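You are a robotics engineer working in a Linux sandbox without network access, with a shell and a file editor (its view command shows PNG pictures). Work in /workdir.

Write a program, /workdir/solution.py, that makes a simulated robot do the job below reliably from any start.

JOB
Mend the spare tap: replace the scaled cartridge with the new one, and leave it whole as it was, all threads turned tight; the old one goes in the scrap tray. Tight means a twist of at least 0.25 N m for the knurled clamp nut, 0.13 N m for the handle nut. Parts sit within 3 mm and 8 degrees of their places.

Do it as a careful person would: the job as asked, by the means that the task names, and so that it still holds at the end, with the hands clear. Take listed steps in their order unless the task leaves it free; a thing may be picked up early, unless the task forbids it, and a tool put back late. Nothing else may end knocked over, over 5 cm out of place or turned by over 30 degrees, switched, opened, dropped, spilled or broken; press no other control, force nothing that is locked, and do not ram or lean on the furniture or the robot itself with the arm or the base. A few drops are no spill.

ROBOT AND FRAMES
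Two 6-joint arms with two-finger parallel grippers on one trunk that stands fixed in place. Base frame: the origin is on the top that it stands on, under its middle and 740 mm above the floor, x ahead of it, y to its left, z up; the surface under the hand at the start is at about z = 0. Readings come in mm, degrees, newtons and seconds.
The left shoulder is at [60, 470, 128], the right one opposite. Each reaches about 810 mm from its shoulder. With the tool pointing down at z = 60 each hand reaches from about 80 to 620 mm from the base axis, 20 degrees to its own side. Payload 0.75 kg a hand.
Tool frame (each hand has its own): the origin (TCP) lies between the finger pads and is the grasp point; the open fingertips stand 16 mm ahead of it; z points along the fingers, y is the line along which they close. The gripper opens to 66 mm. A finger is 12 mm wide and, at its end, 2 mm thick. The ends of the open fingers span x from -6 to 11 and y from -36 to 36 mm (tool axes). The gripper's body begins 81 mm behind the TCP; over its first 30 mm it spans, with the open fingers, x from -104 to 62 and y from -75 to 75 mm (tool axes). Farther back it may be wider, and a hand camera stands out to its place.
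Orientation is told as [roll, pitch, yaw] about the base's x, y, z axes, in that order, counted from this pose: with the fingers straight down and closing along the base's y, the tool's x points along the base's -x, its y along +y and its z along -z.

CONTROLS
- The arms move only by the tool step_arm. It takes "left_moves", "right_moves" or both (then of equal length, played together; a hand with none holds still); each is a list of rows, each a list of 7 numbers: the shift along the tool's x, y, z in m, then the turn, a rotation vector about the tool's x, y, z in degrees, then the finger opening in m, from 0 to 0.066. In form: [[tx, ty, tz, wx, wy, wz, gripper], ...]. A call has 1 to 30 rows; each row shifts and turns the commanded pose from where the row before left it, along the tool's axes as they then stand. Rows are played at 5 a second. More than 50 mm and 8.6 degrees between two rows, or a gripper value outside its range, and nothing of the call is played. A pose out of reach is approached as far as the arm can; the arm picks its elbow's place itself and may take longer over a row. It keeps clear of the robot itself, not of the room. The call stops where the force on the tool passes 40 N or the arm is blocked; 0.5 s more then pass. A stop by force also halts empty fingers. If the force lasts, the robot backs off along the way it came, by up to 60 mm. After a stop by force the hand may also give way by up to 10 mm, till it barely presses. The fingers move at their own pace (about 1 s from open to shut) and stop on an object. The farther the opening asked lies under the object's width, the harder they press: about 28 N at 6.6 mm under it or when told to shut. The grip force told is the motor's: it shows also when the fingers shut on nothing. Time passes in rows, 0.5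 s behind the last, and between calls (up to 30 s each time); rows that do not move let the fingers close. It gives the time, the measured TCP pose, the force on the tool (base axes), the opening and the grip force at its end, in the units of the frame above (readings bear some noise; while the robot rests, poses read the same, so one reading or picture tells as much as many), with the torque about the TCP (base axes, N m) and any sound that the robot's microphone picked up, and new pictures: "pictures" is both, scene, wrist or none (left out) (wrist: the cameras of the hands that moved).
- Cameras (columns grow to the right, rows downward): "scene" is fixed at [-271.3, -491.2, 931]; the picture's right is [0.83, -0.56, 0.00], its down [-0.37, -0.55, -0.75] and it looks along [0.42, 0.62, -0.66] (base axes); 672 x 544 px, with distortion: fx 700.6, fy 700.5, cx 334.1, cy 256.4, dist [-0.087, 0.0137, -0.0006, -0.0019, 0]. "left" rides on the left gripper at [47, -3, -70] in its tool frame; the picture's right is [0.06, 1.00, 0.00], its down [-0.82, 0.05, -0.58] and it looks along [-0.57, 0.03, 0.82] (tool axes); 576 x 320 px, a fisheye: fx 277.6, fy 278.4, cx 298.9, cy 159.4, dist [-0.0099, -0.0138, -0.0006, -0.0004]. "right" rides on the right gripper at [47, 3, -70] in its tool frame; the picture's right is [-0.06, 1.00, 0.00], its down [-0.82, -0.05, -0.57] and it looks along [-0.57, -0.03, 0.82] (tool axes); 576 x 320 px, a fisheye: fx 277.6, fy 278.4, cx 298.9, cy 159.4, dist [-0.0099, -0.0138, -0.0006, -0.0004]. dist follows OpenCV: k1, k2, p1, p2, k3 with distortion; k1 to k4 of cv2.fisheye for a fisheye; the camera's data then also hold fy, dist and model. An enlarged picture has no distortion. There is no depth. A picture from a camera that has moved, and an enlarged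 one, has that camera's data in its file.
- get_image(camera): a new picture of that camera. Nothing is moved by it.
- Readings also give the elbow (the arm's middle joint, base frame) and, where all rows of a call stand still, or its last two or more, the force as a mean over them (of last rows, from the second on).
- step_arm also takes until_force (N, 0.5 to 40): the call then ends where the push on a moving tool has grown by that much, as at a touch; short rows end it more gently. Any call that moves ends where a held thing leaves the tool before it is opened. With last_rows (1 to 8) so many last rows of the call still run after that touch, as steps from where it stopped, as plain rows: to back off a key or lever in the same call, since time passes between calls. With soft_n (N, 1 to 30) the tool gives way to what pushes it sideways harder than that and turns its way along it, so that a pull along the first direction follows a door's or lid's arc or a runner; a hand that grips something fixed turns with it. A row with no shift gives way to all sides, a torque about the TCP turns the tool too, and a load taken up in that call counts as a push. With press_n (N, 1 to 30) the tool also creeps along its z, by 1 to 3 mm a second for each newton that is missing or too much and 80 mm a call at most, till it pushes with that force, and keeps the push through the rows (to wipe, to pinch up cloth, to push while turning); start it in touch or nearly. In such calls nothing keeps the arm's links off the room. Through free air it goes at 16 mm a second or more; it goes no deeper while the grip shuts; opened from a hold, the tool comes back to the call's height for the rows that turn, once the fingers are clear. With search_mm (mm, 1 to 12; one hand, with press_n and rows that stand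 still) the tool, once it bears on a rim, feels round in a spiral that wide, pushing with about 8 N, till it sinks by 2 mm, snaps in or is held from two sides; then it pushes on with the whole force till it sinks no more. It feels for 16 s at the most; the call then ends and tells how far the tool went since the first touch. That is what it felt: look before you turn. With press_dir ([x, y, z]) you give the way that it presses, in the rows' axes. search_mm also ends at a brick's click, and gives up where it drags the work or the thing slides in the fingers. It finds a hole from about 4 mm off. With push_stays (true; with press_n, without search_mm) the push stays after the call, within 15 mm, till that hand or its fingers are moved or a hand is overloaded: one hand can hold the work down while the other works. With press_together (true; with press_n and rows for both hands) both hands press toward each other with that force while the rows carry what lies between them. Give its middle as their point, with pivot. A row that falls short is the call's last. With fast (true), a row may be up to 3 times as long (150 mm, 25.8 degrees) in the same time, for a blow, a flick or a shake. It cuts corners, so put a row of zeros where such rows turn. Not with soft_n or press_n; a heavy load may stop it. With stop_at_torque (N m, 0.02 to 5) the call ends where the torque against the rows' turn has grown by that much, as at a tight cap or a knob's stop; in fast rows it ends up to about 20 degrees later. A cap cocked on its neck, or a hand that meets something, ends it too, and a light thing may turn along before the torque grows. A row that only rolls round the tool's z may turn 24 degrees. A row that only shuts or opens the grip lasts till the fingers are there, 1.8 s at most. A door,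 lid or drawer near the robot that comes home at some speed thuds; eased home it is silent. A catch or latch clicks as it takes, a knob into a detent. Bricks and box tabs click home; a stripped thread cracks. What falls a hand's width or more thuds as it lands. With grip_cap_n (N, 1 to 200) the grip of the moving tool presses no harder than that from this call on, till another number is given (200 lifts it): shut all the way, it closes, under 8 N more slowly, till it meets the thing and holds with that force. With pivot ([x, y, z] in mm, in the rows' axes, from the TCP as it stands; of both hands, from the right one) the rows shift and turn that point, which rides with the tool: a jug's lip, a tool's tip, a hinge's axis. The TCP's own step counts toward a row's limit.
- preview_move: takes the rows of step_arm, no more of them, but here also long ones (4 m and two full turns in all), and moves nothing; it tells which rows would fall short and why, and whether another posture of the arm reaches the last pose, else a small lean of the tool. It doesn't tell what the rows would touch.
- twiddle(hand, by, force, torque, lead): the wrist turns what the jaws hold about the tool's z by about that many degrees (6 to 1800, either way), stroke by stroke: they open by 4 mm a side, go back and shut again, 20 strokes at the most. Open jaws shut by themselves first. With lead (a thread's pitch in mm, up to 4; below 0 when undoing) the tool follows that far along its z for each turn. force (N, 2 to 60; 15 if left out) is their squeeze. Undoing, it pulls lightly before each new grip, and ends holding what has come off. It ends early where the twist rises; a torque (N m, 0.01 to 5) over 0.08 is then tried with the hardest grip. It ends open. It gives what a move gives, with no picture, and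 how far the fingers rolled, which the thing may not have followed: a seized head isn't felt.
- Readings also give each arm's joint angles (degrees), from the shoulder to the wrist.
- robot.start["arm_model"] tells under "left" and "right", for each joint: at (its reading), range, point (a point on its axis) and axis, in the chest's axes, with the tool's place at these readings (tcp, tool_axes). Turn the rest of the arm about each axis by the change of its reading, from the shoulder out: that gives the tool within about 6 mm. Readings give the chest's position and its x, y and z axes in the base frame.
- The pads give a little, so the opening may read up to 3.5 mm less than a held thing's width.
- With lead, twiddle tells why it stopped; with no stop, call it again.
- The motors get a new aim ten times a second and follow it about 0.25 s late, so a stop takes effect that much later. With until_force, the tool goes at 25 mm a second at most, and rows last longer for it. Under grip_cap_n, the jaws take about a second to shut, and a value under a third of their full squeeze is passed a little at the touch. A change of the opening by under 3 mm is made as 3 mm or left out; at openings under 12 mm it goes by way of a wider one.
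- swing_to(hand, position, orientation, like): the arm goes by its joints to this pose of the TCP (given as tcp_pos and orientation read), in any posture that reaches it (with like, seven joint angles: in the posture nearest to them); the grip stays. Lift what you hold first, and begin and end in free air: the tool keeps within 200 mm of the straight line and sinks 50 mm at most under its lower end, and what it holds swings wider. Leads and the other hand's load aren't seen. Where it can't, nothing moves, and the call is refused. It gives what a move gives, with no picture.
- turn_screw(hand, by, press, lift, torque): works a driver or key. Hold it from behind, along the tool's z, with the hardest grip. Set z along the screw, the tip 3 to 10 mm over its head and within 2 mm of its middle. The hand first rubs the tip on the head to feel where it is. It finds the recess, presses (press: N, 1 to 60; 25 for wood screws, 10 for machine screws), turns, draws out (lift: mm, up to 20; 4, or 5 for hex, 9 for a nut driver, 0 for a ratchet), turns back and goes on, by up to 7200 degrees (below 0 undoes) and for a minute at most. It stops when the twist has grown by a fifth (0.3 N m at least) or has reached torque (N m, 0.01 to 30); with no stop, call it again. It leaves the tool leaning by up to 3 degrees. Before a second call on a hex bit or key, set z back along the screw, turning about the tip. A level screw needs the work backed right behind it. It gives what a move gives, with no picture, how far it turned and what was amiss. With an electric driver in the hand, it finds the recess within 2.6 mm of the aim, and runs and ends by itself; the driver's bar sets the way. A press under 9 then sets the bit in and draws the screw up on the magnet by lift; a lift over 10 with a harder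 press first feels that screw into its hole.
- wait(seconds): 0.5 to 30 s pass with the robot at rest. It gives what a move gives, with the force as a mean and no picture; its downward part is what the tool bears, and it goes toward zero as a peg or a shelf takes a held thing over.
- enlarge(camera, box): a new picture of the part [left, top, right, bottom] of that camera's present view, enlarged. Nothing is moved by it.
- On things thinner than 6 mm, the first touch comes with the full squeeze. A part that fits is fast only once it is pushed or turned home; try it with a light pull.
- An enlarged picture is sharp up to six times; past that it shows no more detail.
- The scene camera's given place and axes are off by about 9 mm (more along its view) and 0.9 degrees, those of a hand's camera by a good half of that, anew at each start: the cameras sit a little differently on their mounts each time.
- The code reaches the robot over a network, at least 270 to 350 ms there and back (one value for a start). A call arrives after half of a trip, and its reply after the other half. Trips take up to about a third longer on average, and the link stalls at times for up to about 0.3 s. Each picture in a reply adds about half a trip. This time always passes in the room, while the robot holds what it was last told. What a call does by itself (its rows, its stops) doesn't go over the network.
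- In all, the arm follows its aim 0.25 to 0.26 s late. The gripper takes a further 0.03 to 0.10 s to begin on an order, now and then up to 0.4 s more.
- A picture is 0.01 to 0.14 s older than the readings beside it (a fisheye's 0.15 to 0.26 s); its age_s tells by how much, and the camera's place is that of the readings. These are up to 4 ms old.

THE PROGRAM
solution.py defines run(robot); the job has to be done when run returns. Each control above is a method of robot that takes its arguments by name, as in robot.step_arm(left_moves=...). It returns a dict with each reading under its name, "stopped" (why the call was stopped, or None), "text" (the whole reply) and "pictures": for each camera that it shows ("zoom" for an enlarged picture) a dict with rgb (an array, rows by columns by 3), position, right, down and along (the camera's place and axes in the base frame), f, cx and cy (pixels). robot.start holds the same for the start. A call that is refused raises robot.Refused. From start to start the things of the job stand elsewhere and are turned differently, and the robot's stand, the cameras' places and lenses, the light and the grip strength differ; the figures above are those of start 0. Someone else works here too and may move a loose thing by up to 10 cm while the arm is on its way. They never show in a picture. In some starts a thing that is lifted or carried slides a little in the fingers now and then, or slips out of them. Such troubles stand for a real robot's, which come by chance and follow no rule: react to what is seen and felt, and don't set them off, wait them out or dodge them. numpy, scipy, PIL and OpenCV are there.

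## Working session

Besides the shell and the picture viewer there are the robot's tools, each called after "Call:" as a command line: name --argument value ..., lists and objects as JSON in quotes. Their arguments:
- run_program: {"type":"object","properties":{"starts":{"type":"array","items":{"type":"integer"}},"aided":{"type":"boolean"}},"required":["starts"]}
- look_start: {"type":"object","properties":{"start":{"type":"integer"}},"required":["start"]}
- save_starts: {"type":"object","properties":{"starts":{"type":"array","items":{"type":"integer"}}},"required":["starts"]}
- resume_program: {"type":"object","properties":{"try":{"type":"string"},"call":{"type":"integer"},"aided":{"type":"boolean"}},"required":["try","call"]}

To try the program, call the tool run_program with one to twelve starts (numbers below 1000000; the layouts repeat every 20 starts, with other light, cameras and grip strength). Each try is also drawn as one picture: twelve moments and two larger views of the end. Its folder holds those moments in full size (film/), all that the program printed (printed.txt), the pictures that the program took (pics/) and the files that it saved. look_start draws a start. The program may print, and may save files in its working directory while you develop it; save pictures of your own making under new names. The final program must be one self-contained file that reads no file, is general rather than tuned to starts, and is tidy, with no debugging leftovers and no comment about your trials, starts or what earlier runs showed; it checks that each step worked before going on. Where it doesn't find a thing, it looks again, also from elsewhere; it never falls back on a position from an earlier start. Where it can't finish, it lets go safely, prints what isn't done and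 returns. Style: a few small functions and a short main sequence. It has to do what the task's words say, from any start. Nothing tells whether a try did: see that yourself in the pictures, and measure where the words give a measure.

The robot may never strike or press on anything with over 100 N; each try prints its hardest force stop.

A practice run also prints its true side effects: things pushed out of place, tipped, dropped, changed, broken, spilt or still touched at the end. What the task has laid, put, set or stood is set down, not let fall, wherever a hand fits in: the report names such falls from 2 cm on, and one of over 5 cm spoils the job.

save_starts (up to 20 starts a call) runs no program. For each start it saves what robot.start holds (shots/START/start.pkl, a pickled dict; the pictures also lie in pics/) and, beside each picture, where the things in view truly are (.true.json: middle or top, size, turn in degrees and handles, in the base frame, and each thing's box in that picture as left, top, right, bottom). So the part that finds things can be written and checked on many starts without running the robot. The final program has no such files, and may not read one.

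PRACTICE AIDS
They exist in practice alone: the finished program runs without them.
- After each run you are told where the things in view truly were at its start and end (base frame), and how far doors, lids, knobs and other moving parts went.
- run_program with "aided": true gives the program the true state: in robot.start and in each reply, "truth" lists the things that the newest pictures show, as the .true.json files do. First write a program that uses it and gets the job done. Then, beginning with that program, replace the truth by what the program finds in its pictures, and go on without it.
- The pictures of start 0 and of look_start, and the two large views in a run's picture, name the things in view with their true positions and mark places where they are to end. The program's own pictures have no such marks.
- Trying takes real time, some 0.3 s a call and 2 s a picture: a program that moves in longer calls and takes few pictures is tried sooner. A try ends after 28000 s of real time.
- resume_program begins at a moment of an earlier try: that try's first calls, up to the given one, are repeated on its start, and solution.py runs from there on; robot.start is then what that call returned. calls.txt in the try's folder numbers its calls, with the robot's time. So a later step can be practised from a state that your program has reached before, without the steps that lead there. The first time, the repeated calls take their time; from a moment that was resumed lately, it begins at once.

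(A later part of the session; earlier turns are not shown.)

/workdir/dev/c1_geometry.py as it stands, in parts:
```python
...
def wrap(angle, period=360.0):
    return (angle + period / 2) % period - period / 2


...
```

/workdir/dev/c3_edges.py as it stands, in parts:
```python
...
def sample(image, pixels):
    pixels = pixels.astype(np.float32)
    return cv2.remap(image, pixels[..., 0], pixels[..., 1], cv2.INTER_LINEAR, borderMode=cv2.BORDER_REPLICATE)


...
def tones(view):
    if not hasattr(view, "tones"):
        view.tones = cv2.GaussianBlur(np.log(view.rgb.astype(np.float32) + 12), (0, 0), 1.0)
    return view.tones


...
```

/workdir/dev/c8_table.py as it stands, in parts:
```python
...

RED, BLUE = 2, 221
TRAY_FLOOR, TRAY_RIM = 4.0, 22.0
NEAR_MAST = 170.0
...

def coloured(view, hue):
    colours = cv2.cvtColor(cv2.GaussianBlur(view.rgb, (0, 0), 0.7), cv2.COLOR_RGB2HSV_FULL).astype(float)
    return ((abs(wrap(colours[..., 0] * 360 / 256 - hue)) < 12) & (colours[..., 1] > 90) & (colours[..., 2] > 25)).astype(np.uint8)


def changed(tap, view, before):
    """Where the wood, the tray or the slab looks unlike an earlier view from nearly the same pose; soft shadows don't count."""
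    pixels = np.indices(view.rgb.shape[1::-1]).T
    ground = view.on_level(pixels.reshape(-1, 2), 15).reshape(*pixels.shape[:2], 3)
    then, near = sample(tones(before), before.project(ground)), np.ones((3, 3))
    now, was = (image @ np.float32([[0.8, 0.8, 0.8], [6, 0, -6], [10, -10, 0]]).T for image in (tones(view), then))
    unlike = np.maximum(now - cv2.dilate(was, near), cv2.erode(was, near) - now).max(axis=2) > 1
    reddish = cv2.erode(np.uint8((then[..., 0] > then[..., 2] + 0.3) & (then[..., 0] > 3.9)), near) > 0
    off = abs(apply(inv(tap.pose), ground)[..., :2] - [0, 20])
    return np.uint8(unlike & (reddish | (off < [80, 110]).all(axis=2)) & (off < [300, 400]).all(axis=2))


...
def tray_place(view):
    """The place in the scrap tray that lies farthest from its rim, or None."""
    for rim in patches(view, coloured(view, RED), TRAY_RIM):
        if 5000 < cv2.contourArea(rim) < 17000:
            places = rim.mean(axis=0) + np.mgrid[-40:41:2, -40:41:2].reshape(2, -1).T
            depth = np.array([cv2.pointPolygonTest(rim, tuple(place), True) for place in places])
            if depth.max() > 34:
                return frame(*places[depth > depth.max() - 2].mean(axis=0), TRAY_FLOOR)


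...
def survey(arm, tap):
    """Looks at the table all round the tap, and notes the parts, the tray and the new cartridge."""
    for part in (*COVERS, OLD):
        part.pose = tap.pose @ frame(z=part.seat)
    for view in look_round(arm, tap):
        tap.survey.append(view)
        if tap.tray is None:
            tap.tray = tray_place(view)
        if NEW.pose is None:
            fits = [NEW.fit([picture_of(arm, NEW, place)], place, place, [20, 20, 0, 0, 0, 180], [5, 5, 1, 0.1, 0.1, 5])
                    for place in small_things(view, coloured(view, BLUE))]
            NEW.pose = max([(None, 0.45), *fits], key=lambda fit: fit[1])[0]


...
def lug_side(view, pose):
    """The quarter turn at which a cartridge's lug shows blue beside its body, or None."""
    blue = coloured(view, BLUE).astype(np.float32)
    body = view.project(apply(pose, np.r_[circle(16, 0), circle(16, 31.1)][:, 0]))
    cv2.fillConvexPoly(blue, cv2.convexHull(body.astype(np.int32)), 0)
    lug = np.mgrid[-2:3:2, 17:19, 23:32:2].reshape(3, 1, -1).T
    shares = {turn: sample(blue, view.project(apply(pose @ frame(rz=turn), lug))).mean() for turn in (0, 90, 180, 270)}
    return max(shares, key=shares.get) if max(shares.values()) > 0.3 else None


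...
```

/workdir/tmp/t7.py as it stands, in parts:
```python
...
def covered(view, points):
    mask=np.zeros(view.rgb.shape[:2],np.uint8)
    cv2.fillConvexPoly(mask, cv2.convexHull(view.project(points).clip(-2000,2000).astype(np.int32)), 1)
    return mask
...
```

```bash
cd /workdir; python3 - <<'E'
import re
p='dev/c8_table.py'; s=open(p).read()
s=s.replace('RED, BLUE = 2, 221\n','')
old=s[s.index('def coloured'):s.index('def changed')]
s=s.replace(old,'''def red(view):
    colours = cv2.cvtColor(cv2.GaussianBlur(view.rgb, (0, 0), 0.7), cv2.COLOR_RGB2HSV_FULL).astype(float)
    return np.uint8((abs(wrap(colours[..., 0] * 360 / 256 - 2)) < 12) & (colours[..., 1] > 90) & (colours[..., 2] > 25))


def blue(view):
    return np.uint8((tones(view)[..., 2:] > tones(view)[..., :2] + [0.12, 0.08]).all(axis=2))


''')
s=s.replace('coloured(view, RED)','red(view)').replace('    blue = coloured(view, BLUE).astype(np.float32)','    mask = np.float32(blue(view))').replace('coloured(view, BLUE)','blue(view)')
s=s.replace('cv2.fillConvexPoly(blue, ','cv2.fillConvexPoly(mask, ').replace('sample(blue, ','sample(mask, ')
open(p,'w').write(s)
E
grep -n "coloured\|BLUE\|RED" dev/c*.py
grep -n "" runs/035_start33/out.txt | sed -n '68,140p' | cut -c1-210
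```

```text
68: sight -> [266.43 155.33  -1.09   0.03   0.24  -0.03] n 219 t 441
69: close_on -> None n 231 t 459
70:    roll 320.0 Mz -0.08 F [ 0.3 -0.6 -0.2] w 46.2 g 24.4 j7 156.1
71:    roll -319.9 Mz 0.04 F [ 1.2 -1.6  0.1] w 61.2 g 0.0 j7 -162.9
72: sight -> [266.46 155.14  -1.16  -0.06   0.21   0.01] n 235 t 471
73: close_on -> None n 244 t 484
74:    roll 320.0 Mz -0.07 F [-0.9  3.5 -0.3] w 47.3 g 27.2 j7 156.3
75:    roll -319.6 Mz 0.05 F [-1.5  0.1 -0.2] w 61.5 g 0.1 j7 -162.5
76: sight -> [266.2  154.98  -1.18  -0.1    0.22   0.02] n 248 t 496
77: close_on -> None n 251 t 501
78:    roll 320.0 Mz -0.05 F [ 1.9 -1.4 -0.9] w 47.3 g 26.9 j7 155.7
79:    roll -319.0 Mz -0.01 F [ 1.2 -1.1 -1.4] w 61.5 g 0.2 j7 -162.8
80: sight -> [266.37 154.95  -1.52  -0.09   0.19  -0.06] n 255 t 513
81: close_on -> None n 257 t 517
82:    roll 320.0 Mz 0.02 F [ 2.  -2.5 -0.1] w 46.2 g 27.0 j7 156.0
83: loosen -> True n 261 t 526
84:  # 263 step_arm ['stopped in row 8 (left hand): the held thing left the tool; the commanded pose is now the measured one']
85: take_off RAISES Trouble('the arm was stopped (stopped in row 8 (left hand): the held thing left the tool; the commanded pose is now the measured one)') n 263
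86:Mishap: the arm was stopped (stopped in row 8 (left hand): the held thing left the tool; the commanded pose is now the measured one).
87:TROUBLE n 263 p [ -1.55   1.23 215.78] tilt [ 0.17 -0.22] yaw 102.7 F [ 1.2 -1.2  2.7] M [0.18 0.1  0.02] w 0.0 dz 0.00
88:   truth {'name': 'new cartridge', 'centre': [165.0, -1.0, 41.0], 'yaw': 175.0, 'tilt': 0, 'foot_top_z': [0.0, 81.0]}
89:   truth {'name': 'stop ring', 'centre': [254.0, 397.0, 5.0], 'yaw': 90.0, 'tilt': 0, 'foot_top_z': [0.0, 10.0]}
90:   truth {'name': 'tap handle', 'centre': [337.0, 382.0, 9.0], 'yaw': 35.0, 'tilt': 7, 'foot_top_z': [-9.0, 26.0]}
91:   truth {'name': 'knurled clamp nut', 'centre': [270.0, 153.0, 121.0], 'yaw': 12.0, 'tilt': 0, 'foot_top_z': [110.0, 131.0]}
92:   truth {'name': 'dome cover', 'centre': [319.0, 482.0, 25.0], 'yaw': 90.0, 'tilt': 0, 'foot_top_z': [0.0, 51.0]}
93:   truth {'name': 'handle nut', 'centre': [285.0, 442.0, 9.0], 'yaw': -85.0, 'tilt': 0, 'foot_top_z': [0.0, 18.0]}
94:   truth {'name': 'scaled cartridge', 'centre': [270.0, 155.0, 133.0], 'yaw': -179.0, 'tilt': 0, 'foot_top_z': [92.0, 173.0]}
95:   truth {'name': 'spare tap body', 'centre': [270.0, 193.0, 58.0], 'yaw': -180.0, 'tilt': 0, 'foot_top_z': [0.0, 116.0]}
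96:   truth {'name': 'sediment cartridge', 'centre': [305.0, -332.0, 50.0], 'yaw': -90.0, 'tilt': 0, 'foot_top_z': [0.0, 100.0]}
97:   truth {'name': 'carbon cartridge', 'centre': [205.0, -332.0, 50.0], 'yaw': -90.0, 'tilt': 0, 'foot_top_z': [0.0, 100.0]}
98:   truth {'name': 'mineral cartridge', 'centre': [405.0, -332.0, 50.0], 'yaw': -90.0, 'tilt': 0, 'foot_top_z': [0.0, 100.0]}
99:   truth {'name': 'scrap tray', 'centre': [292.0, -111.0, 11.0], 'yaw': 130.0, 'tilt': 0, 'foot_top_z': [0.0, 22.0]}
100:STATE trouble1 call 264
101:empty_hand clamp nut -> False n 267 t 537
102:  sight -> [266.83 155.34  -0.75  -0.01   0.1    0.09] n 269 t 539
103:   fit 10 clamp nut off [-0.24 -0.03 -3.86  0.01 -0.3   0.  ] share 0.84
104: seen_on_tap clamp nut -> [266.78 155.33 110.49  -0.01  -0.21   0.09] n 270 t 539
105:search clamp nut -> [266.78 155.33 110.49  -0.01  -0.21   0.09] n 270 t 539
106:    roll -306.2 Mz 0.01 F [ 0.9 -0.9  1.5] w 66.0 g 0.1 j7 -162.6
107: sight -> [266.58 155.45  -1.3    0.09   0.23   0.07] n 273 t 547
108: close_on -> None n 286 t 567
109:  # 287 step_arm ['stopped in row 6 (left hand): the held thing left the tool; the commanded pose is now the measured one']
110: take_off RAISES Trouble('the arm was stopped (stopped in row 6 (left hand): the held thing left the tool; the commanded pose is now the measured one)') n 287
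111:Mishap: the arm was stopped (stopped in row 6 (left hand): the held thing left the tool; the commanded pose is now the measured one).
112:TROUBLE n 287 p [ 16.23  20.52 138.34] tilt [-0.59  1.88] yaw -128.2 F [-2.7  6.2  0.7] M [ 0.2   0.12 -0.02] w 0.0 dz 0.00
113:   truth {'name': 'new cartridge', 'centre': [165.0, -1.0, 41.0], 'yaw': 175.0, 'tilt': 0, 'foot_top_z': [0.0, 81.0]}
114:   truth {'name': 'stop ring', 'centre': [254.0, 397.0, 5.0], 'yaw': 90.0, 'tilt': 0, 'foot_top_z': [0.0, 10.0]}
115:   truth {'name': 'tap handle', 'centre': [337.0, 382.0, 9.0], 'yaw': 35.0, 'tilt': 7, 'foot_top_z': [-9.0, 26.0]}
116:   truth {'name': 'knurled clamp nut', 'centre': [269.0, 151.0, 121.0], 'yaw': -21.0, 'tilt': 0, 'foot_top_z': [110.0, 131.0]}
117:   truth {'name': 'dome cover', 'centre': [319.0, 482.0, 25.0], 'yaw': 90.0, 'tilt': 0, 'foot_top_z': [0.0, 51.0]}
118:   truth {'name': 'handle nut', 'centre': [285.0, 442.0, 9.0], 'yaw': -85.0, 'tilt': 0, 'foot_top_z': [0.0, 18.0]}
119:   truth {'name': 'scaled cartridge', 'centre': [269.0, 154.0, 133.0], 'yaw': -177.0, 'tilt': 0, 'foot_top_z': [92.0, 173.0]}
120:   truth {'name': 'spare tap body', 'centre': [267.0, 192.0, 58.0], 'yaw': -178.0, 'tilt': 0, 'foot_top_z': [0.0, 116.0]}
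121:   truth {'name': 'sediment cartridge', 'centre': [305.0, -332.0, 50.0], 'yaw': -90.0, 'tilt': 0, 'foot_top_z': [0.0, 100.0]}
122:   truth {'name': 'scrap tray', 'centre': [292.0, -111.0, 11.0], 'yaw': 130.0, 'tilt': 0, 'foot_top_z': [0.0, 22.0]}
123:   truth {'name': 'carbon cartridge', 'centre': [205.0, -332.0, 50.0], 'yaw': -90.0, 'tilt': 0, 'foot_top_z': [0.0, 100.0]}
124:   truth {'name': 'mineral cartridge', 'centre': [405.0, -332.0, 50.0], 'yaw': -90.0, 'tilt': 0, 'foot_top_z': [0.0, 100.0]}
125:STATE trouble2 call 288
126:empty_hand clamp nut -> False n 291 t 577
127: recognise clamp nut [276.27 225.64   0.     0.     0.     0.  ] (., .) (., .) -> ([ 278.25  205.3    56.99  123.6     8.51 -122.81], 0.32) n 299 t 590
128: recognise clamp nut [257.74 221.1    0.     0.     0.     0.  ] (., .) (., .) -> ([ 276.77  215.98   56.49 -127.16    0.41  127.03], 0.32) n 305 t 613
129: recognise clamp nut [244.12 290.39   0.     0.     0.     0.  ] (., .) (., .) -> ([ 265.47  293.97   56.47 -126.04    3.78  125.04], 0.25) n 311 t 632
130: recognise clamp nut [265.01 -61.4    0.     0.     0.     0.  ] (.) (.) -> ([ 291.85  -63.87   21.32    0.   -179.93   -0.57], 0.25) n 314 t 656
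131: recognise clamp nut [339.47 243.     0.     0.     0.     0.  ] (., .) (., .) -> ([312.72 234.48  56.46  53.96  77.27 -54.39], 0.35) n 324 t 682
132: recognise clamp nut [195.38 249.7    0.     0.     0.     0.  ] (., .) (., .) -> ([ 212.93  253.68   22.1     0.   -179.73    0.93], 0.35) n 332 t 723
133: recognise clamp nut [311.24 235.52   0.     0.     0.     0.  ] (., .) (., .) -> ([295.04 245.62  56.88  19.39  88.88 -19.24], 0.37) n 342 t 769
134: recognise clamp nut [271.54 280.87   0.     0.     0.     0.  ] (., .) (., .) -> ([ 269.43  261.61   23.71  125.26    3.62 -125.93], 0.40) n 348 t 788
135: recognise clamp nut [275.9  247.31   0.     0.     0.     0.  ] (., .) (., .) -> ([288.39 275.97  56.24  66.26  68.93 -68.47], 0.50) n 362 t 838
136: search RAISES Trouble('the clamp nut was not found') n 364
137:Mishap: the clamp nut was not found.
138:TROUBLE n 364 p [-49.22 -17.65 333.74] tilt [  0.45 -32.33] yaw -90.5 F [-0.5 -0.4 -2.4] M [ 0.03 -0.05  0.  ] w 66.0 dz -1.18
139:   truth {'name': 'new cartridge', 'centre': [165.0, -1.0, 41.0], 'yaw': 175.0, 'tilt': 0, 'foot_top_z': [0.0, 81.0]}
140:   truth {'name': 'stop ring', 'centre': [254.0, 397.0, 5.0], 'yaw': 90.0, 'tilt': 0, 'foot_top_z': [0.0, 10.0]}
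```

```bash
cd /workdir; cat dev/c7_hand.py
```

```text
# ---------------------------------------------------------------- handling a part

CARRY = 225.0
PINCH = frame(z=TIPS - 3)
STROKE = 320.0


def picture_of(arm, part, pose):
    return arm.zoom_on(apply(pose, part.points), margin=22)


def holds(arm, part):
    return arm.opening == 0 and abs(arm.width + 1 - part.width) < 2.5


def check_hold(arm, part):
    if not holds(arm, part):
        raise Trouble(f"the {part.name} is not in the fingers")


def close_on(arm, part, pose, grasp):
    """Takes a part that has this pose, with the tool at grasp in the part's frame."""
    arm.settle(pose @ grasp, PINCH)
    part.held = inv(grasp)
    arm.grip(0)
    check_hold(arm, part)


def inspect(arm, part):
    """Measures how the part lies in the fingers; tells whether it has slid."""
    check_hold(arm, part)
    guess = arm.pose @ part.held
    views = [picture_of(arm, part, guess)]
    for spans in ([6, 0, 12, 0, 9, 10], [10, 0, 18, 0, 35, 45]):
        pose, share = part.fit(views, guess, arm.pose @ PINCH, spans, [3, 0.3, 3, 0.5, 5, 5])
        if share > 0.45:
            break
    if share < 0.35:
        raise Trouble(f"the {part.name} was not recognised in the fingers")
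    part.held = inv(arm.pose) @ pose
    return norm(difference(pose, guess) / [0.6, 0.6, 1.5, 2, 2, 4]) > 1


def loosen(arm):
    """Pulls lightly at what the fingers hold; tells whether it came along."""
    arm.anchor()
    start = arm.planned
    for height in np.arange(1.3, 16, 1.3):
        arm.glide(raised(start, height))
        if arm.force[2] < -14:
            break
        if arm.pose[2, 3] > start[2, 3] + 3:
            return True
    arm.glide(start)
    return False


def sink(arm, point, z, push=10.0):
    """Lowers a point of the tool in short steps till something bears the push or snaps; gives its height above z."""
    while True:
        gap = (arm.pose @ point)[2, 3] - z
        lag = arm.pose[2, 3] - arm.planned[2, 3]
        if arm.force[2] > push or lag > 22 or gap < -4 or "snap" in arm.reply["text"]:
            return gap
        arm.glide(raised(arm.planned, -2.0 if gap > 3 else -1.2))


def release(arm, part):
    if part.held is not None:
        part.pose, part.held = arm.pose @ part.held, None
    arm.grip(part.width + SLACK)


def let_go(arm, part):
    """Takes the load off a part that stands, and opens the fingers."""
    arm.glide(raised(arm.planned, np.clip((arm.force[2] - 5) / 6, 0, 5)))
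    release(arm, part)


def withdraw(arm, height):
    arm.move(arm.within_reach(raised(arm.pose, height)), 10)
    arm.grip(OPEN)


def set_down(arm, tap, part, pose):
    """Rests the held part on the table or in the tray."""
    arm.travel(raised(pose, 30) @ inv(part.held), CARRY)
    inspect(arm, part)
    arm.settle(raised(pose, 8) @ inv(part.held), part.held, within=1.5)
    if sink(arm, part.held, pose[2, 3]) > 2:
        inspect(arm, part)
    if (arm.pose @ part.held)[2, 3] > pose[2, 3] + 4:
        tap.strays.append(pose)
        raise Trouble(f"the {part.name} could not be set down")
    let_go(arm, part)
    withdraw(arm, apply(pose, part.points)[:, 2].max() - (arm.pose @ PINCH)[2, 3] + 14)


def park(arm, tap, part):
    """Sets the held part down on a free spot, upright if the grasp allows it."""
    for rest in part.rests:
        pose = place_for(arm, tap, part, inv(part.held), rest)
        if pose is not None:
            return set_down(arm, tap, part, pose)
    raise Trouble(f"there is no free spot for the {part.name}")


# ---------------------------------------------------------------- work on the tap

def seen_on_tap(arm, tap, part):
    """The pose of a part on the tap's axis, seated or not, or None if it isn't there."""
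    arm.travel(tap.pose @ hanging(0, 0, 215, 90), CARRY)
    play = (part.mouth - part.seat) / 2
    guess = tap.sight() @ frame(z=part.seat + play)
    pose, share = part.fit([picture_of(arm, part, guess)], guess, guess, [1, 1, play + 3, 0, 0, 30], [1, 1, 4, 1, 1, 3])
    return pose if share > 0.45 else None


def above_seat(tap, part):
    return (inv(tap.pose) @ part.pose)[2, 3] - part.seat


def take_off(arm, tap, part, grasp):
    """Takes a part off the tap, unscrewing it if it is a nut."""
    height = part.seat + above_seat(tap, part)
    arm.travel(tap.pose @ hanging(0, 0, min(height + part.tips + 60, CARRY), heading(grasp)), CARRY)
    if part.thread:
        unscrew(arm, tap, part)
    else:
        pose = tap.sight() @ frame(z=height, rz=heading(inv(tap.pose) @ part.pose))
        if lean(grasp) > 5:
            arm.move(arm.within_reach(raised(pose, 45) @ grasp))
        close_on(arm, part, pose, grasp)
        if not loosen(arm):
            raise Trouble(f"the {part.name} does not come off")
    arm.move(raised(arm.pose, min(30, CARRY - arm.pose[2, 3])), 6)
    arm.move(arm.within_reach(raised(arm.pose, CARRY - arm.pose[2, 3])), 6)
    check_hold(arm, part)


def begin_stroke(arm, tap, nut, height, turn):
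    """Takes a nut that is so high above its seat, with the wrist free to turn it by a stroke, anticlockwise if turn is 1."""
    yaw = arm.outward(tap.pose) - turn * STROKE / 2
    arm.roll(-turn * STROKE / 2 - arm.joints[5] - arm.offsets[5])
    close_on(arm, nut, tap.sight() @ frame(z=nut.seat + height, rz=yaw - heading(tap.pose @ nut.grasp)), nut.grasp)


def unscrew(arm, tap, nut):
    pitch, length, _ = nut.thread
    rise, start = pitch * STROKE / 360, above_seat(tap, nut)
    for height in start + rise * np.arange(9):
        begin_stroke(arm, tap, nut, min(height, max(start, length)), 1)
        arm.roll(STROKE, rise)
        if height + rise > length and loosen(arm):
            return
        release(arm, nut)
    raise Trouble(f"the {nut.name} does not come off")


def align(arm, tap, part, z, within):
    """Holds the part over the tap's axis with its foot at z, anew if it has slid in the fingers meanwhile."""
    for _ in range(3):
        arm.settle(tap.sight() @ frame(z=z) @ inv(part.held), part.held, within, pace=6)
        if not inspect(arm, part):
            return


def put_on(arm, tap, part):
    """Lowers the held part into its place on the tap; a nut comes to rest on its thread."""
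    over = 126 if part is NEW else 180
    arm.travel(tap.pose @ frame(z=over + 8) @ inv(part.held), CARRY)
    inspect(arm, part)
    if part.mouth + 10 < over:
        align(arm, tap, part, over, 0.8)
    align(arm, tap, part, part.mouth + 2, 0.4)
    rest = tap.pose[2, 3] + part.seat + part.loose
    for radius in (1, 1.5, 2, 2.5, 3, 3):
        sink(arm, part.held, rest)
        inspect(arm, part)
        if (arm.pose @ part.held)[2, 3] < rest + 2.5:
            return let_go(arm, part)
        arm.stir(radius)
    raise Trouble(f"the {part.name} does not go on")


def press_home(arm, tap, part):
    """Presses on a part's top with the fingertips till it snaps in."""
    top, tips = part.seat + part.height, frame(x=3.3, z=TIPS)
    withdraw(arm, top + 25 - arm.pose[2, 3])
    arm.grip(34)
    arm.settle(tap.sight() @ hanging(0, 0, top + 5, 90) @ inv(tips), tips, 0.8)
    sink(arm, tips, tap.pose[2, 3] + top, 30)


def screw_on(arm, tap, nut):
    """Runs a nut down its thread, in ever shorter steps as the twist grows, till it is well past tight."""
    pitch, length, tight = nut.thread
    turned = twist = firm = 0
    for end in STROKE * np.arange(1, 7):
        begin_stroke(arm, tap, nut, max(0, length - pitch * turned / 360), -1)
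        arm.glide(raised(arm.planned, -1.0))
        while turned < end and firm < 8 and twist < 1.5 * tight + 0.08:
            step = min(end - turned, STROKE if end < 1000 else np.interp(twist, [0.08, 0.2], [15, 2]))
            arm.roll(-step, -pitch * step / 360)
            turned, twist = turned + step, arm.moment[2]
            firm += twist > tight + 0.06
        release(arm, nut)
        if firm == 8 or twist >= 1.5 * tight + 0.08:
            return
    raise Trouble(f"the {nut.name} does not come tight")
```

```bash
cd /workdir; cat tmp/ev2.py; python3 tmp/ev2.py 035_start33 255 292 | cut -c1-220
```

```text
import pickle,sys,numpy as np
d,a,b=sys.argv[1],int(sys.argv[2]),int(sys.argv[3])
start,log,keep=pickle.load(open(f'runs/{d}/log.pkl','rb'))
for i in range(a,b+1):
    name,k,r=log[i-1]
    if 'left_tcp_pos' in r:
        m=np.array(k.get('left_moves',[[0]*7]))
        print(i,name[:4],len(m),'dz %.1f'%(m[:,2].sum()*1000),r['left_tcp_pos'],'F',r['left_contact_force'],'w',r['left_grip_width'],[(t['name'][:6],t['centre'],t.get('tilt')) for t in r.get('truth') or [] if len(sys.argv)>4 and sys.argv[4] in t['name']])
256 step 2 dz 3.4 [266.8, 148.9, 137.4] F [3.9, -5.2, 0.4] w 61.5 []
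257 step 2 dz 0.0 [266.4, 149.2, 137.3] F [4.3, -5.2, 1.9] w 46.2 []
258 step 21 dz -1.3 [266.6, 149.5, 138.1] F [2.0, -2.5, -0.1] w 46.2 []
259 step 2 dz -4.6 [266.5, 149.6, 139.4] F [-0.9, 1.1, -4.5] w 46.2 []
260 step 2 dz -1.3 [266.0, 149.9, 140.7] F [-0.7, 1.0, -4.4] w 46.2 []
261 step 2 dz -1.3 [266.0, 149.9, 141.1] F [2.5, -3.1, -3.0] w 46.2 []
262 step 7 dz -30.2 [266.0, 150.3, 168.9] F [0.5, -1.7, -5.2] w 46.2 []
263 step 11 dz -58.8 [265.0, 150.8, 216.9] F [1.2, -1.2, 2.7] w 0.0 []
265 step 2 dz 0.0 [265.0, 150.8, 216.8] F [0.3, -1.6, 1.8] w 61.2 []
266 step 3 dz -12.3 [264.9, 151.0, 227.0] F [-2.4, 3.5, -2.8] w 61.2 []
267 step 2 dz 0.0 [264.9, 151.0, 227.3] F [-2.2, 2.1, -1.8] w 66.0 []
268 step 5 dz 17.0 [266.0, 149.6, 215.2] F [0.0, 0.7, 1.3] w 66.0 []
271 step 4 dz 34.0 [267.4, 148.6, 181.8] F [-0.3, -1.5, 2.6] w 66.0 []
272 step 20 dz 0.0 [267.6, 149.3, 180.0] F [0.9, -0.9, 1.5] w 66.0 []
274 step 5 dz 44.8 [268.2, 147.5, 138.8] F [1.0, 0.0, 2.6] w 66.0 []
275 step 2 dz 1.2 [267.6, 148.5, 136.3] F [1.1, -0.7, 1.6] w 66.0 []
276 step 2 dz -4.6 [266.7, 150.0, 136.2] F [1.1, -3.0, -0.3] w 66.0 []
277 step 2 dz -4.2 [267.7, 149.5, 136.1] F [2.3, -3.2, -1.1] w 66.0 []
278 step 2 dz -1.5 [267.3, 149.1, 136.4] F [0.5, -2.7, -3.4] w 66.0 []
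279 step 2 dz -1.2 [266.9, 149.9, 136.8] F [1.2, -0.1, -2.6] w 66.0 []
280 step 2 dz -0.0 [266.7, 149.8, 137.4] F [2.4, -2.6, -2.4] w 66.0 []
281 step 2 dz -0.0 [267.2, 147.9, 137.8] F [2.1, -1.7, -2.4] w 66.0 []
282 step 2 dz -0.0 [266.7, 148.6, 138.5] F [0.9, -0.8, -2.7] w 66.0 []
283 step 2 dz -0.0 [267.5, 149.4, 138.9] F [1.1, -1.2, -2.2] w 66.0 []
284 step 2 dz 3.2 [266.1, 148.5, 138.9] F [2.2, -4.2, 1.8] w 66.0 []
285 step 2 dz -0.0 [266.8, 149.2, 138.8] F [2.0, -3.8, 0.1] w 66.0 []
286 step 2 dz 0.0 [266.7, 149.2, 138.8] F [2.8, -2.7, 1.0] w 47.6 []
287 step 21 dz -1.3 [283.5, 169.7, 139.4] F [-2.7, 6.2, 0.7] w 0.0 []
289 step 2 dz 0.0 [280.9, 166.5, 139.9] F [-1.5, 2.8, -0.6] w 60.9 []
290 step 12 dz -92.2 [282.0, 164.3, 223.3] F [1.5, -1.1, -3.9] w 60.9 []
291 step 2 dz 0.0 [281.1, 164.1, 225.3] F [-0.7, 0.1, -3.0] w 66.0 []
292 step 9 dz -60.1 [339.0, 302.6, 281.3] F [1.8, -0.9, -3.3] w 66.0 []
```

```bash
cd /workdir; cat dev/c2_arm.py
```

```text
# ---------------------------------------------------------------- the arm

JOINTS = [0, 1, 3, 4, 5, 6]
SAG = np.array([0, -0.7, -1.1, 0, 0.55, 0])              # aim minus angle, under the arm's own weight
FRICTION = np.array([0.12, 0.36, 0.3, 0.08, 0.1, 0.15])  # how far a joint trails its aim
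ELBOW_Y = 508.0                                          # farther out, the elbow would meet the side wall
OPEN = 66.0
TIPS = 16.0


class Arm:
    """The left arm, steered by its true pose: the readings, corrected by joint offsets that are found on the spot."""

    def __init__(self, robot):
        self.robot = robot
        model = robot.start["arm_model"]["left"]
        chest = from_axes(robot.start["chest axes"], robot.start["chest position"])
        self.home = np.array(model["at"])[JOINTS]
        self.limits = np.array(model["range"], float)[JOINTS]
        self.limits[2:5] = np.clip(self.limits[2:5], [[18], [-100], [8]], [[180], [100], [180]])
        self.points = apply(chest, np.array(model["point"])[JOINTS])
        self.axes = np.array(model["axis"])[JOINTS] @ chest[:3, :3].T
        self.axes /= norm(self.axes, axis=1, keepdims=True)
        self.tool = chest @ from_axes(model["tool_axes"], model["tcp"])
        self.shoulder = self.points[0, :2]
        self.offsets = np.zeros(6)
        self.opening = OPEN
        self.note(robot.start)
        self.aim = self.joints + SAG
        self.anchor()
        self.lens = {key: value for key, value in robot.start["pictures"]["left"].items() if key != "rgb"}
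        self.mount = inv(self.pose) @ View(self.lens).pose

    def forward(self, joints):
        """The tool pose at these joint angles, its change per degree of each, and the elbow's place."""
        chain, points, axes = np.eye(4), [], []
        for point, axis, angle in zip(self.points, self.axes, joints - self.home):
            points.append(apply(chain, point))
            axes.append(chain[:3, :3] @ axis)
            turn = frame(0, 0, 0, *axis * angle)
            turn[:3, 3] = point - turn[:3, :3] @ point
            chain = chain @ turn
        pose = chain @ self.tool
        return pose, np.c_[np.radians(np.cross(axes, pose[:3, 3] - points)), axes].T, points[2]

    def inverse(self, goal, joints):
        for _ in range(40):
            pose, slopes, _ = self.forward(joints)
            miss = difference(goal, pose)
            if norm(miss) < 0.005:
                return joints
            step = np.linalg.lstsq(slopes, miss, rcond=1e-4)[0]
            joints = joints + step / max(1.0, abs(step).max() / 25)
        raise Trouble("a pose is out of reach")

    def solve(self, goal, margin=0.0):
        """The joint readings at which the tool truly has this pose, so many degrees inside their limits."""
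        waist = -self.outward(goal)
        joints = self.inverse(goal, np.array([waist, 0, 100, 0, 80, waist + heading(goal)])) - self.offsets
        joints[5] = wrap(joints[5])
        if (joints != joints.clip(*(self.limits + [margin, -margin]).T)).any() or self.forward(joints)[2][1] + 1.5 * margin > ELBOW_Y:
            raise Trouble("a pose is out of reach")
        return joints

    def reaches(self, goal):
        try:
            self.solve(goal, margin=4.0)
        except Trouble:
            return False
        return True

    def outward(self, pose):
        """The bearing of a place from the shoulder."""
        return bearing(pose[:2, 3] - self.shoulder)

    def note(self, reply):
        read = frame(*reply["left_tcp_pos"])
        read[:3, :3] = Rotation.from_euler("xyz", reply["left_orientation"], degrees=True).as_matrix()
        self.joints = self.inverse(read @ DOWN, np.array(reply["left_joint angles"], float)[JOINTS])
        self.width = float(reply["left_grip_width"])
        self.force, self.moment = np.array(reply["left_contact_force"]), np.array(reply["left_moment"])
        self.reply = reply

    def pose_at(self, joints):
        return self.forward(joints + self.offsets)[0]

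    @property
    def pose(self):
        return self.pose_at(self.joints)

    @property
    def planned(self):
        return self.pose_at(self.plan)

    def anchor(self):
        """Plans the next way from where the arm has truly got to."""
        self.plan = self.joints
        self.aim = self.joints + SAG + np.clip(self.aim - self.joints - SAG, -FRICTION, FRICTION)

    def send(self, rows, rest):
        """Plays rows, and some more that stand still."""
        rows = rows + [[0, 0, 0, 0, 0, 0, self.opening / 1000]] * rest
        for first in range(0, len(rows), 30):
            self.note(self.robot.step_arm(left_moves=rows[first:first + 30]))
            if self.reply["stopped"]:
                self.aim = self.joints + SAG
                self.anchor()
                raise Trouble(f"the arm was stopped ({self.reply['stopped']})")

    def play(self, aims, rest=1):
        """Runs through these joint aims, a row for each."""
        rows = []
        for aim in aims:
            step = numbers(inv(self.forward(self.aim)[0]) @ self.forward(aim)[0])
            rows.append([*(step[:3] / 1000).tolist(), *step[3:].tolist(), self.opening / 1000])
            self.aim = aim
        self.send(rows, rest)

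    def line(self, goal, pace):
        """Joint angles along the way to a pose, about pace mm apart; it bends round the shoulder, to keep the elbow in."""
        start, turn = self.planned, self.solve(goal) - self.plan
        ends = np.array([[norm(pose[:2, 3] - self.shoulder), self.outward(pose), pose[2, 3]] for pose in (start, goal)])
        swing = abs(turn[5] - turn[0]) + abs(turn[3]) + abs(turn[1] + turn[2] + turn[4])
        count = int(max(norm(goal[:3, 3] - start[:3, 3]) / pace, swing / 6.5)) + 1
        way = []
        for share in np.arange(1, count + 1) / count:
            joints = self.plan + share * turn + self.offsets
            pose = self.forward(joints)[0]
            radius, angle, z = ends[0] + share * (ends[1] - ends[0])
            pose[:3, 3] = *self.shoulder + radius * direction(angle), z
            way.append(self.inverse(pose, joints) - self.offsets)
        return way

    def glide(self, goal, pace=30.0, rest=1):
        """Carries the plan on to a pose, with each joint's aim led by its friction."""
        lead, last, aims = self.aim - self.plan - SAG, self.plan, []
        for self.plan in self.line(goal, pace):
            moving = abs(self.plan - last) > 0.04
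            lead = np.where(moving, FRICTION * np.sign(self.plan - last), lead)
            last = np.where(moving, self.plan, last)
            aims.append(self.plan + SAG + lead)
        self.play(aims, rest)

    def move(self, goal, pace=30.0, rest=1):
        """Goes to a pose through free air."""
        self.anchor()
        self.glide(goal, pace, rest)

    def travel(self, goal, height, pace=30.0):
        """Goes up to a height, across, and down to a pose."""
        way = difference(goal, self.pose)
        if norm(way[:2]) > 15 or norm(way[3:]) > 20:
            if self.pose[2, 3] < height - 5:
                self.move(self.within_reach(frame(z=height - self.pose[2, 3]) @ self.pose), pace / 2)
            if goal[2, 3] < height - 5:
                self.move(self.within_reach(frame(z=height - goal[2, 3]) @ goal), pace)
        self.move(goal, pace, rest=2)

    def within_reach(self, pose):
        """The pose, shifted toward the shoulder or away from it as far as it takes."""
        for shift in sorted(range(-200, 130, 10), key=abs):
            shifted = frame(*shift * direction(self.outward(pose))) @ pose
            if self.reaches(shifted):
                return shifted
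        raise Trouble("a pose is out of reach")

    def settle(self, goal, point, within=0.35, pace=12.0):
        """Goes to a pose, then shakes the sticking wrist loose till a point of the tool stands right over its goal."""
        self.move(goal, pace)
        for attempt in range(30):
            miss = difference(self.pose @ point, goal @ point)
            if abs(miss[2]) > 1.0 + attempt / 30 or norm(miss[:2]) > 2.5 or norm(miss[3:5]) > 0.7 or abs(miss[5]) > 0.8:
                self.move(goal, pace)
            elif norm(miss[:2]) > within * (1 + attempt / 20):
                self.kick(-miss[:2], point, 0.6)
            else:
                break
        self.anchor()

    def kick(self, shift, point, share=1.0):
        """Shifts a point of the tool sideways by the two wrist joints, with a jerk that breaks their friction."""
        here = self.pose @ point
        slopes = np.array([difference(self.pose_at(self.joints + step) @ point, here)[:2] for step in np.eye(6)[3:5]]).T
        step = np.r_[0, 0, 0, np.linalg.solve(slopes, shift), 0]
        step[abs(step) < 0.06] = 0
        self.plan = self.plan + share * step
        self.play([self.aim + share * step + 0.4 * np.sign(step), self.aim + share * step], rest=0)

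    def stir(self, radius):
        """Circles and twists the aim a little, so that a part which bears on a rim slips in."""
        centre, angles = self.forward(self.aim)[0], np.arange(45, 721, 45)
        self.play([self.inverse(frame(*radius * np.sin(np.radians(angle / 4)) * direction(angle)) @ centre
                                @ frame(rz=5 * np.sin(np.radians(angle / 2))), self.aim) for angle in angles])

    def roll(self, angle, rise=0.0):
        """Turns the last joint alone, anticlockwise from above, while the tool follows a thread."""
        count = int(abs(angle) / 20) + 1
        row = [0, 0, -rise / count / 1000, 0, 0, -angle / count, self.opening / 1000]
        change = np.linalg.solve(self.forward(self.joints)[1], [0, 0, rise, 0, 0, 0]) + [0, 0, 0, 0, 0, angle]
        self.plan, self.aim = self.plan + change, self.aim + change
        self.send([row] * count, rest=4)

    def grip(self, opening):
        self.opening = float(np.clip(opening, 0, OPEN))
        self.send([], rest=2)

    def look(self):
        picture = self.robot.get_image(camera="left")["pictures"]["left"]
        return View(picture, self.pose @ self.mount, self.joints)

    def zoom(self, box):
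        picture = self.robot.enlarge(camera="left", box=[int(round(edge)) for edge in box])["pictures"]["zoom"]
        return View(picture, self.pose @ self.mount, self.joints)

    def zoom_on(self, points, margin=14):
        """An enlarged picture of these points."""
        pixels = View(self.lens, self.pose @ self.mount).project(points.reshape(-1, 3))
        half = np.clip(np.ptp(pixels, axis=0).max() / 2 + margin, 48, 159)
        middle = np.clip((pixels.min(axis=0) + pixels.max(axis=0)) / 2, half, [576 - half, 320 - half])
        return self.zoom([*middle - half, *middle + half])
```

```bash
cd /workdir; sed -n '38,72p' runs/035_start34/out.txt | grep -vE "sediment|carbon|mineral|scrap tray|scaled" | cut -c1-200; echo; grep -n -A22 "# 286" runs/035_start38/out.txt | grep -vE "sediment|carbon|mineral|scrap tray|scaled" | cut -c1-200
```

```text
 sight -> [269.21 203.65  -0.62   0.03   0.08   0.21] n 127 t 275
 close_on -> None n 133 t 284
 loosen -> True n 137 t 290
  # 138 step_arm ['stopped in row 7 (left hand): the held thing left the tool; the commanded pose is now the measured one']
 take_off RAISES Trouble('the arm was stopped (stopped in row 7 (left hand): the held thing left the tool; the commanded pose is now the measured one)') n 138
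Mishap: the arm was stopped (stopped in row 7 (left hand): the held thing left the tool; the commanded pose is now the measured one).
TROUBLE n 138 p [ -0.46   1.8  199.33] tilt [ 0.26 -0.25] yaw 89.8 F [ 1.8 -2.4  2.2] M [0.2  0.07 0.01] w 0.0 dz 0.00
   truth {'name': 'new cartridge', 'centre': [148.0, 34.0, 41.0], 'yaw': 169.0, 'tilt': 0, 'foot_top_z': [0.0, 81.0]}
   truth {'name': 'tap handle', 'centre': [64.0, 168.0, 14.0], 'yaw': 23.0, 'tilt': 90, 'foot_top_z': [-7.0, 35.0]}
   truth {'name': 'dome cover', 'centre': [270.0, 203.0, 117.0], 'yaw': 180.0, 'tilt': 0, 'foot_top_z': [92.0, 143.0]}
   truth {'name': 'handle nut', 'centre': [282.0, 493.0, 9.0], 'yaw': -88.0, 'tilt': 0, 'foot_top_z': [0.0, 18.0]}
   truth {'name': 'spare tap body', 'centre': [270.0, 243.0, 58.0], 'yaw': 180.0, 'tilt': 0, 'foot_top_z': [0.0, 116.0]}
STATE trouble1 call 139
empty_hand handle -> False n 142 t 298
  sight -> [269.52 203.97  -0.68   0.     0.02   0.13] n 144 t 300
   fit 6 handle off [-0.17 -0.16  0.12  0.1  -0.08 -0.37] share 0.31
 seen_on_tap handle -> None n 145 t 300
 recognise handle [ 72.14 174.27   0.     0.     0.     0.  ] (., .) (., .) -> ([ 90.78 191.84  17.57  81.82 -61.84  88.94], 0.53) n 154 t 321
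search handle -> [ 90.78 191.84  17.57  81.82 -61.84  88.94] n 154 t 321
STATE remove handle call 154
 sight -> [269.47 203.78  -0.9    0.05   0.04   0.18] n 157 t 358
  # 163 step_arm ['heard: pop']
 close_on -> None n 163 t 368
 loosen -> True n 166 t 372
take_off -> None n 168 t 377
   fit 7 dome cover off [-0.07  0.39  0.47 -0.38 -0.66 -0.  ] share 0.93
 inspect dome cover -> True n 171 t 383
 sink -> -0.92 n 182 t 399
set_down -> None n 186 t 405
STATE remove dome cover call 186

83:  # 286 step_arm ['stopped in row 6 (left hand): the held thing left the tool; the commanded pose is now the measured one']
84- take_off RAISES Trouble('the arm was stopped (stopped in row 6 (left hand): the held thing left the tool; the commanded pose is now the measured one)') n 286
85-Mishap: the arm was stopped (stopped in row 6 (left hand): the held thing left the tool; the commanded pose is now the measured one).
86-TROUBLE n 286 p [ -2.     2.77 198.82] tilt [ 0.42 -1.02] yaw 103.2 F [-2.3  3.7 -1.9] M [-0.14 -0.07  0.01] w 0.0 dz 0.00
87-   truth {'name': 'new cartridge', 'centre': [101.0, 46.0, 41.0], 'yaw': 108.0, 'tilt': 0, 'foot_top_z': [0.0, 81.0]}
88-   truth {'name': 'stop ring', 'centre': [252.0, 399.0, 5.0], 'yaw': 91.0, 'tilt': 0, 'foot_top_z': [0.0, 10.0]}
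89-   truth {'name': 'tap handle', 'centre': [334.0, 382.0, 9.0], 'yaw': 35.0, 'tilt': 8, 'foot_top_z': [-9.0, 26.0]}
90-   truth {'name': 'knurled clamp nut', 'centre': [270.0, 153.0, 121.0], 'yaw': 3.0, 'tilt': 0, 'foot_top_z': [110.0, 131.0]}
91-   truth {'name': 'dome cover', 'centre': [317.0, 481.0, 25.0], 'yaw': 90.0, 'tilt': 0, 'foot_top_z': [0.0, 51.0]}
92-   truth {'name': 'handle nut', 'centre': [283.0, 443.0, 9.0], 'yaw': -85.0, 'tilt': 0, 'foot_top_z': [0.0, 18.0]}
94-   truth {'name': 'spare tap body', 'centre': [270.0, 193.0, 58.0], 'yaw': -180.0, 'tilt': 0, 'foot_top_z': [0.0, 116.0]}
99-STATE trouble1 call 287
100-empty_hand clamp nut -> False n 290 t 559
101-  sight -> [267.23 151.89  -0.81   0.08   0.04  -0.41] n 292 t 561
102-   fit 9 clamp nut off [-0.02 -0.37 -3.81  0.03 -0.19  0.  ] share 0.88
103- seen_on_tap clamp nut -> [267.29 151.36 110.48   0.11  -0.15  -0.41] n 293 t 561
104-search clamp nut -> [267.29 151.36 110.48   0.11  -0.15  -0.41] n 293 t 561
105-    roll -306.6 Mz 0.00 F [-1.   2.1 -0.4] w 66.0 g 0.1 j7 -157.4
```

```bash
cd /workdir; grep -n -B14 -A12 "# 621" runs/035_start38/out.txt | grep -vE "sediment|carbon|mineral|scrap tray|scaled" | cut -c1-250; echo; grep -n -B8 -A24 "^Mishap" runs/035_start39/out.txt | grep -vE "sediment|carbon|mineral|scrap tray|scaled" | cut -c1-200
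```

```text
189- sight -> [266.97 151.9   -0.98   0.12  -0.08  -0.39] n 603 t 1081
190- close_on -> None n 607 t 1088
191-    roll -13.9 Mz 0.06 F [ 1.3 -0.1  3.1] w 47.0 g 32.9 j7 149.3
192-    roll -15.0 Mz 0.06 F [0.1 0.4 3.1] w 47.0 g 32.7 j7 134.3
193-    roll -15.0 Mz 0.04 F [0.9 0.9 4.9] w 47.0 g 32.7 j7 119.0
194-    roll -15.0 Mz 0.08 F [ 2.2 -1.9  5.6] w 47.0 g 32.6 j7 104.3
195-    roll -15.0 Mz 0.07 F [-0.7  2.   1.3] w 47.0 g 32.9 j7 89.3
196-    roll -15.0 Mz 0.06 F [-0.6  1.3  3.4] w 47.0 g 32.8 j7 74.5
197-    roll -15.0 Mz 0.08 F [ 1.7 -0.6  4.3] w 47.0 g 32.9 j7 59.6
198-    roll -15.0 Mz 0.00 F [ 0.5 -0.8  4.8] w 46.9 g 31.5 j7 43.9
199-    roll -15.0 Mz 0.05 F [ 1.3 -1.3  2.7] w 46.4 g 30.2 j7 29.1
200-    roll -15.0 Mz 0.13 F [-0.1 -0.5  3.6] w 46.1 g 29.7 j7 14.7
201-    roll -9.6 Mz 0.40 F [-1.3  1.2  3.9] w 46.1 g 29.8 j7 7.1
202-    roll -2.0 Mz 0.46 F [ 1.4 -1.1  5.2] w 46.1 g 29.6 j7 5.1
203:  # 621 step_arm ["left hand out of reach, approached as far as the arm can: row 1 (row 1: the arm can't take that pose from this posture; short by 0.0 mm and 3.0 degrees)"]
204-screw_on clamp nut -> None n 621 t 1114
205- sight -> [266.91 151.64  -0.73   0.06   0.01  -0.4 ] n 627 t 1126
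206-  fit 27 clamp nut off [ 0.02 -0.34 -8.04  0.13 -0.15  0.  ] share 0.86
207-seen_on_tap clamp nut -> [266.95 151.18 106.33   0.19  -0.15  -0.4 ] n 628 t 1126
208-STATE refit clamp nut call 628
209- way_up -> ([249.5  399.29  -0.76   0.24   0.21 -90.38], [   0.      0.     19.5   127.28 -127.28   -0.  ], None) n 628 t 1126
210-  fit 28 stop ring off [ 0.33 -0.08  0.49 -0.24 -0.16  0.  ] share 0.80
211- close_on -> None n 642 t 1151
212-pick_up -> None n 643 t 1152
213-   fit 29 stop ring off [-0.21  0.58  1.04 -0.03  0.09 -0.  ] share 0.73
214- inspect stop ring -> True n 647 t 1162
215- sight -> [267.1  151.45  -0.42   0.01  -0.06  -0.33] n 648 t 1162

238- sight -> [265.71 152.24  -0.59   0.08   0.01  -0.47] n 708 t 1263
239-  fit 42 handle off [-0.18  0.25 -9.44 -1.38  0.49  0.86] share 0.80
240-seen_on_tap handle -> [265.56 152.29 141.97  -1.3    0.51   0.39] n 709 t 1263
241-STATE refit handle call 709
242- way_up -> ([281.75 441.74   0.84  -0.08  -0.3  -90.45], [   0.      0.     22.5   127.28 -127.28   -0.  ], None) n 709 t 1263
243-  fit 43 handle nut off [-0.09  0.05  0.06 -0.17 -0.25  0.  ] share 0.17
244-  fit 44 handle nut off [ 5.06  8.85  0.01  0.08 -0.2  -0.  ] share 0.20
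245- pick_up RAISES Trouble('the handle nut is not where it was') n 713
246:Mishap: the handle nut is not where it was.
247-TROUBLE n 713 p [ 14.81 289.8   73.21] tilt [-0.28  0.12] yaw -0.2 F [1.4 0.6 3.4] M [0.03 0.16 0.04] w 66.0 dz -0.32
248-   truth {'name': 'new cartridge', 'centre': [270.0, 154.0, 132.0], 'yaw': -179.0, 'tilt': 0, 'foot_top_z': [92.0, 173.0]}
249-   truth {'name': 'tap handle', 'centre': [270.0, 187.0, 153.0], 'yaw': -179.0, 'tilt': 3, 'foot_top_z': [139.0, 166.0]}
250-   truth {'name': 'dome cover', 'centre': [270.0, 152.0, 117.0], 'yaw': -180.0, 'tilt': 0, 'foot_top_z': [92.0, 143.0]}
251-   truth {'name': 'handle nut', 'centre': [270.0, 502.0, 9.0], 'yaw': -88.0, 'tilt': 0, 'foot_top_z': [0.0, 18.0]}
253-   truth {'name': 'spare tap body', 'centre': [270.0, 193.0, 58.0], 'yaw': -180.0, 'tilt': 0, 'foot_top_z': [0.0, 116.0]}
257-STATE trouble1 call 714
258-empty_hand handle nut -> False n 717 t 1283
259- recognise handle nut [264.7  503.18   0.     0.     0.     0.  ] (.) (.) -> ([265.9  502.22   0.29  -0.02  -0.01  -0.  ], 0.71) n 722 t 1290
260-search handle nut -> [265.9  502.22   0.29  -0.02  -0.01  -0.  ] n 722 t 1290
261- way_up -> ([265.9  502.22   0.29  -0.01  -0.02 -90.  ], [   4.11    0.     21.86   -0.   -165.     -0.  ], [135.71 153.3   -0.56   0.05  -0.09 134.53]) n 722 t 1290
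262-  fit 45 handle nut off [ 0.88 -1.43  1.32 -0.18 -0.14  0.  ] share 0.83
263- close_on -> None n 734 t 1318
264-    fit 46 handle nut off [ 0.01  0.24 -0.8  -0.36 -0.09 -0.  ] share 0.82
265-  inspect handle nut -> False n 739 t 1332
266-  sink -> 2.25 n 749 t 1346
267-    fit 47 handle nut off [-0.2   0.06  0.33 -0.26 -0.48 -0.  ] share 0.86
268-  inspect handle nut -> False n 750 t 1346
269- set_down -> None n 754 t 1353
270- way_up -> ([135.96 151.26   1.31  -0.04   0.66  74.27], [   0.      0.     22.5   127.28 -127.28   -0.  ], None) n 754 t 1353
```

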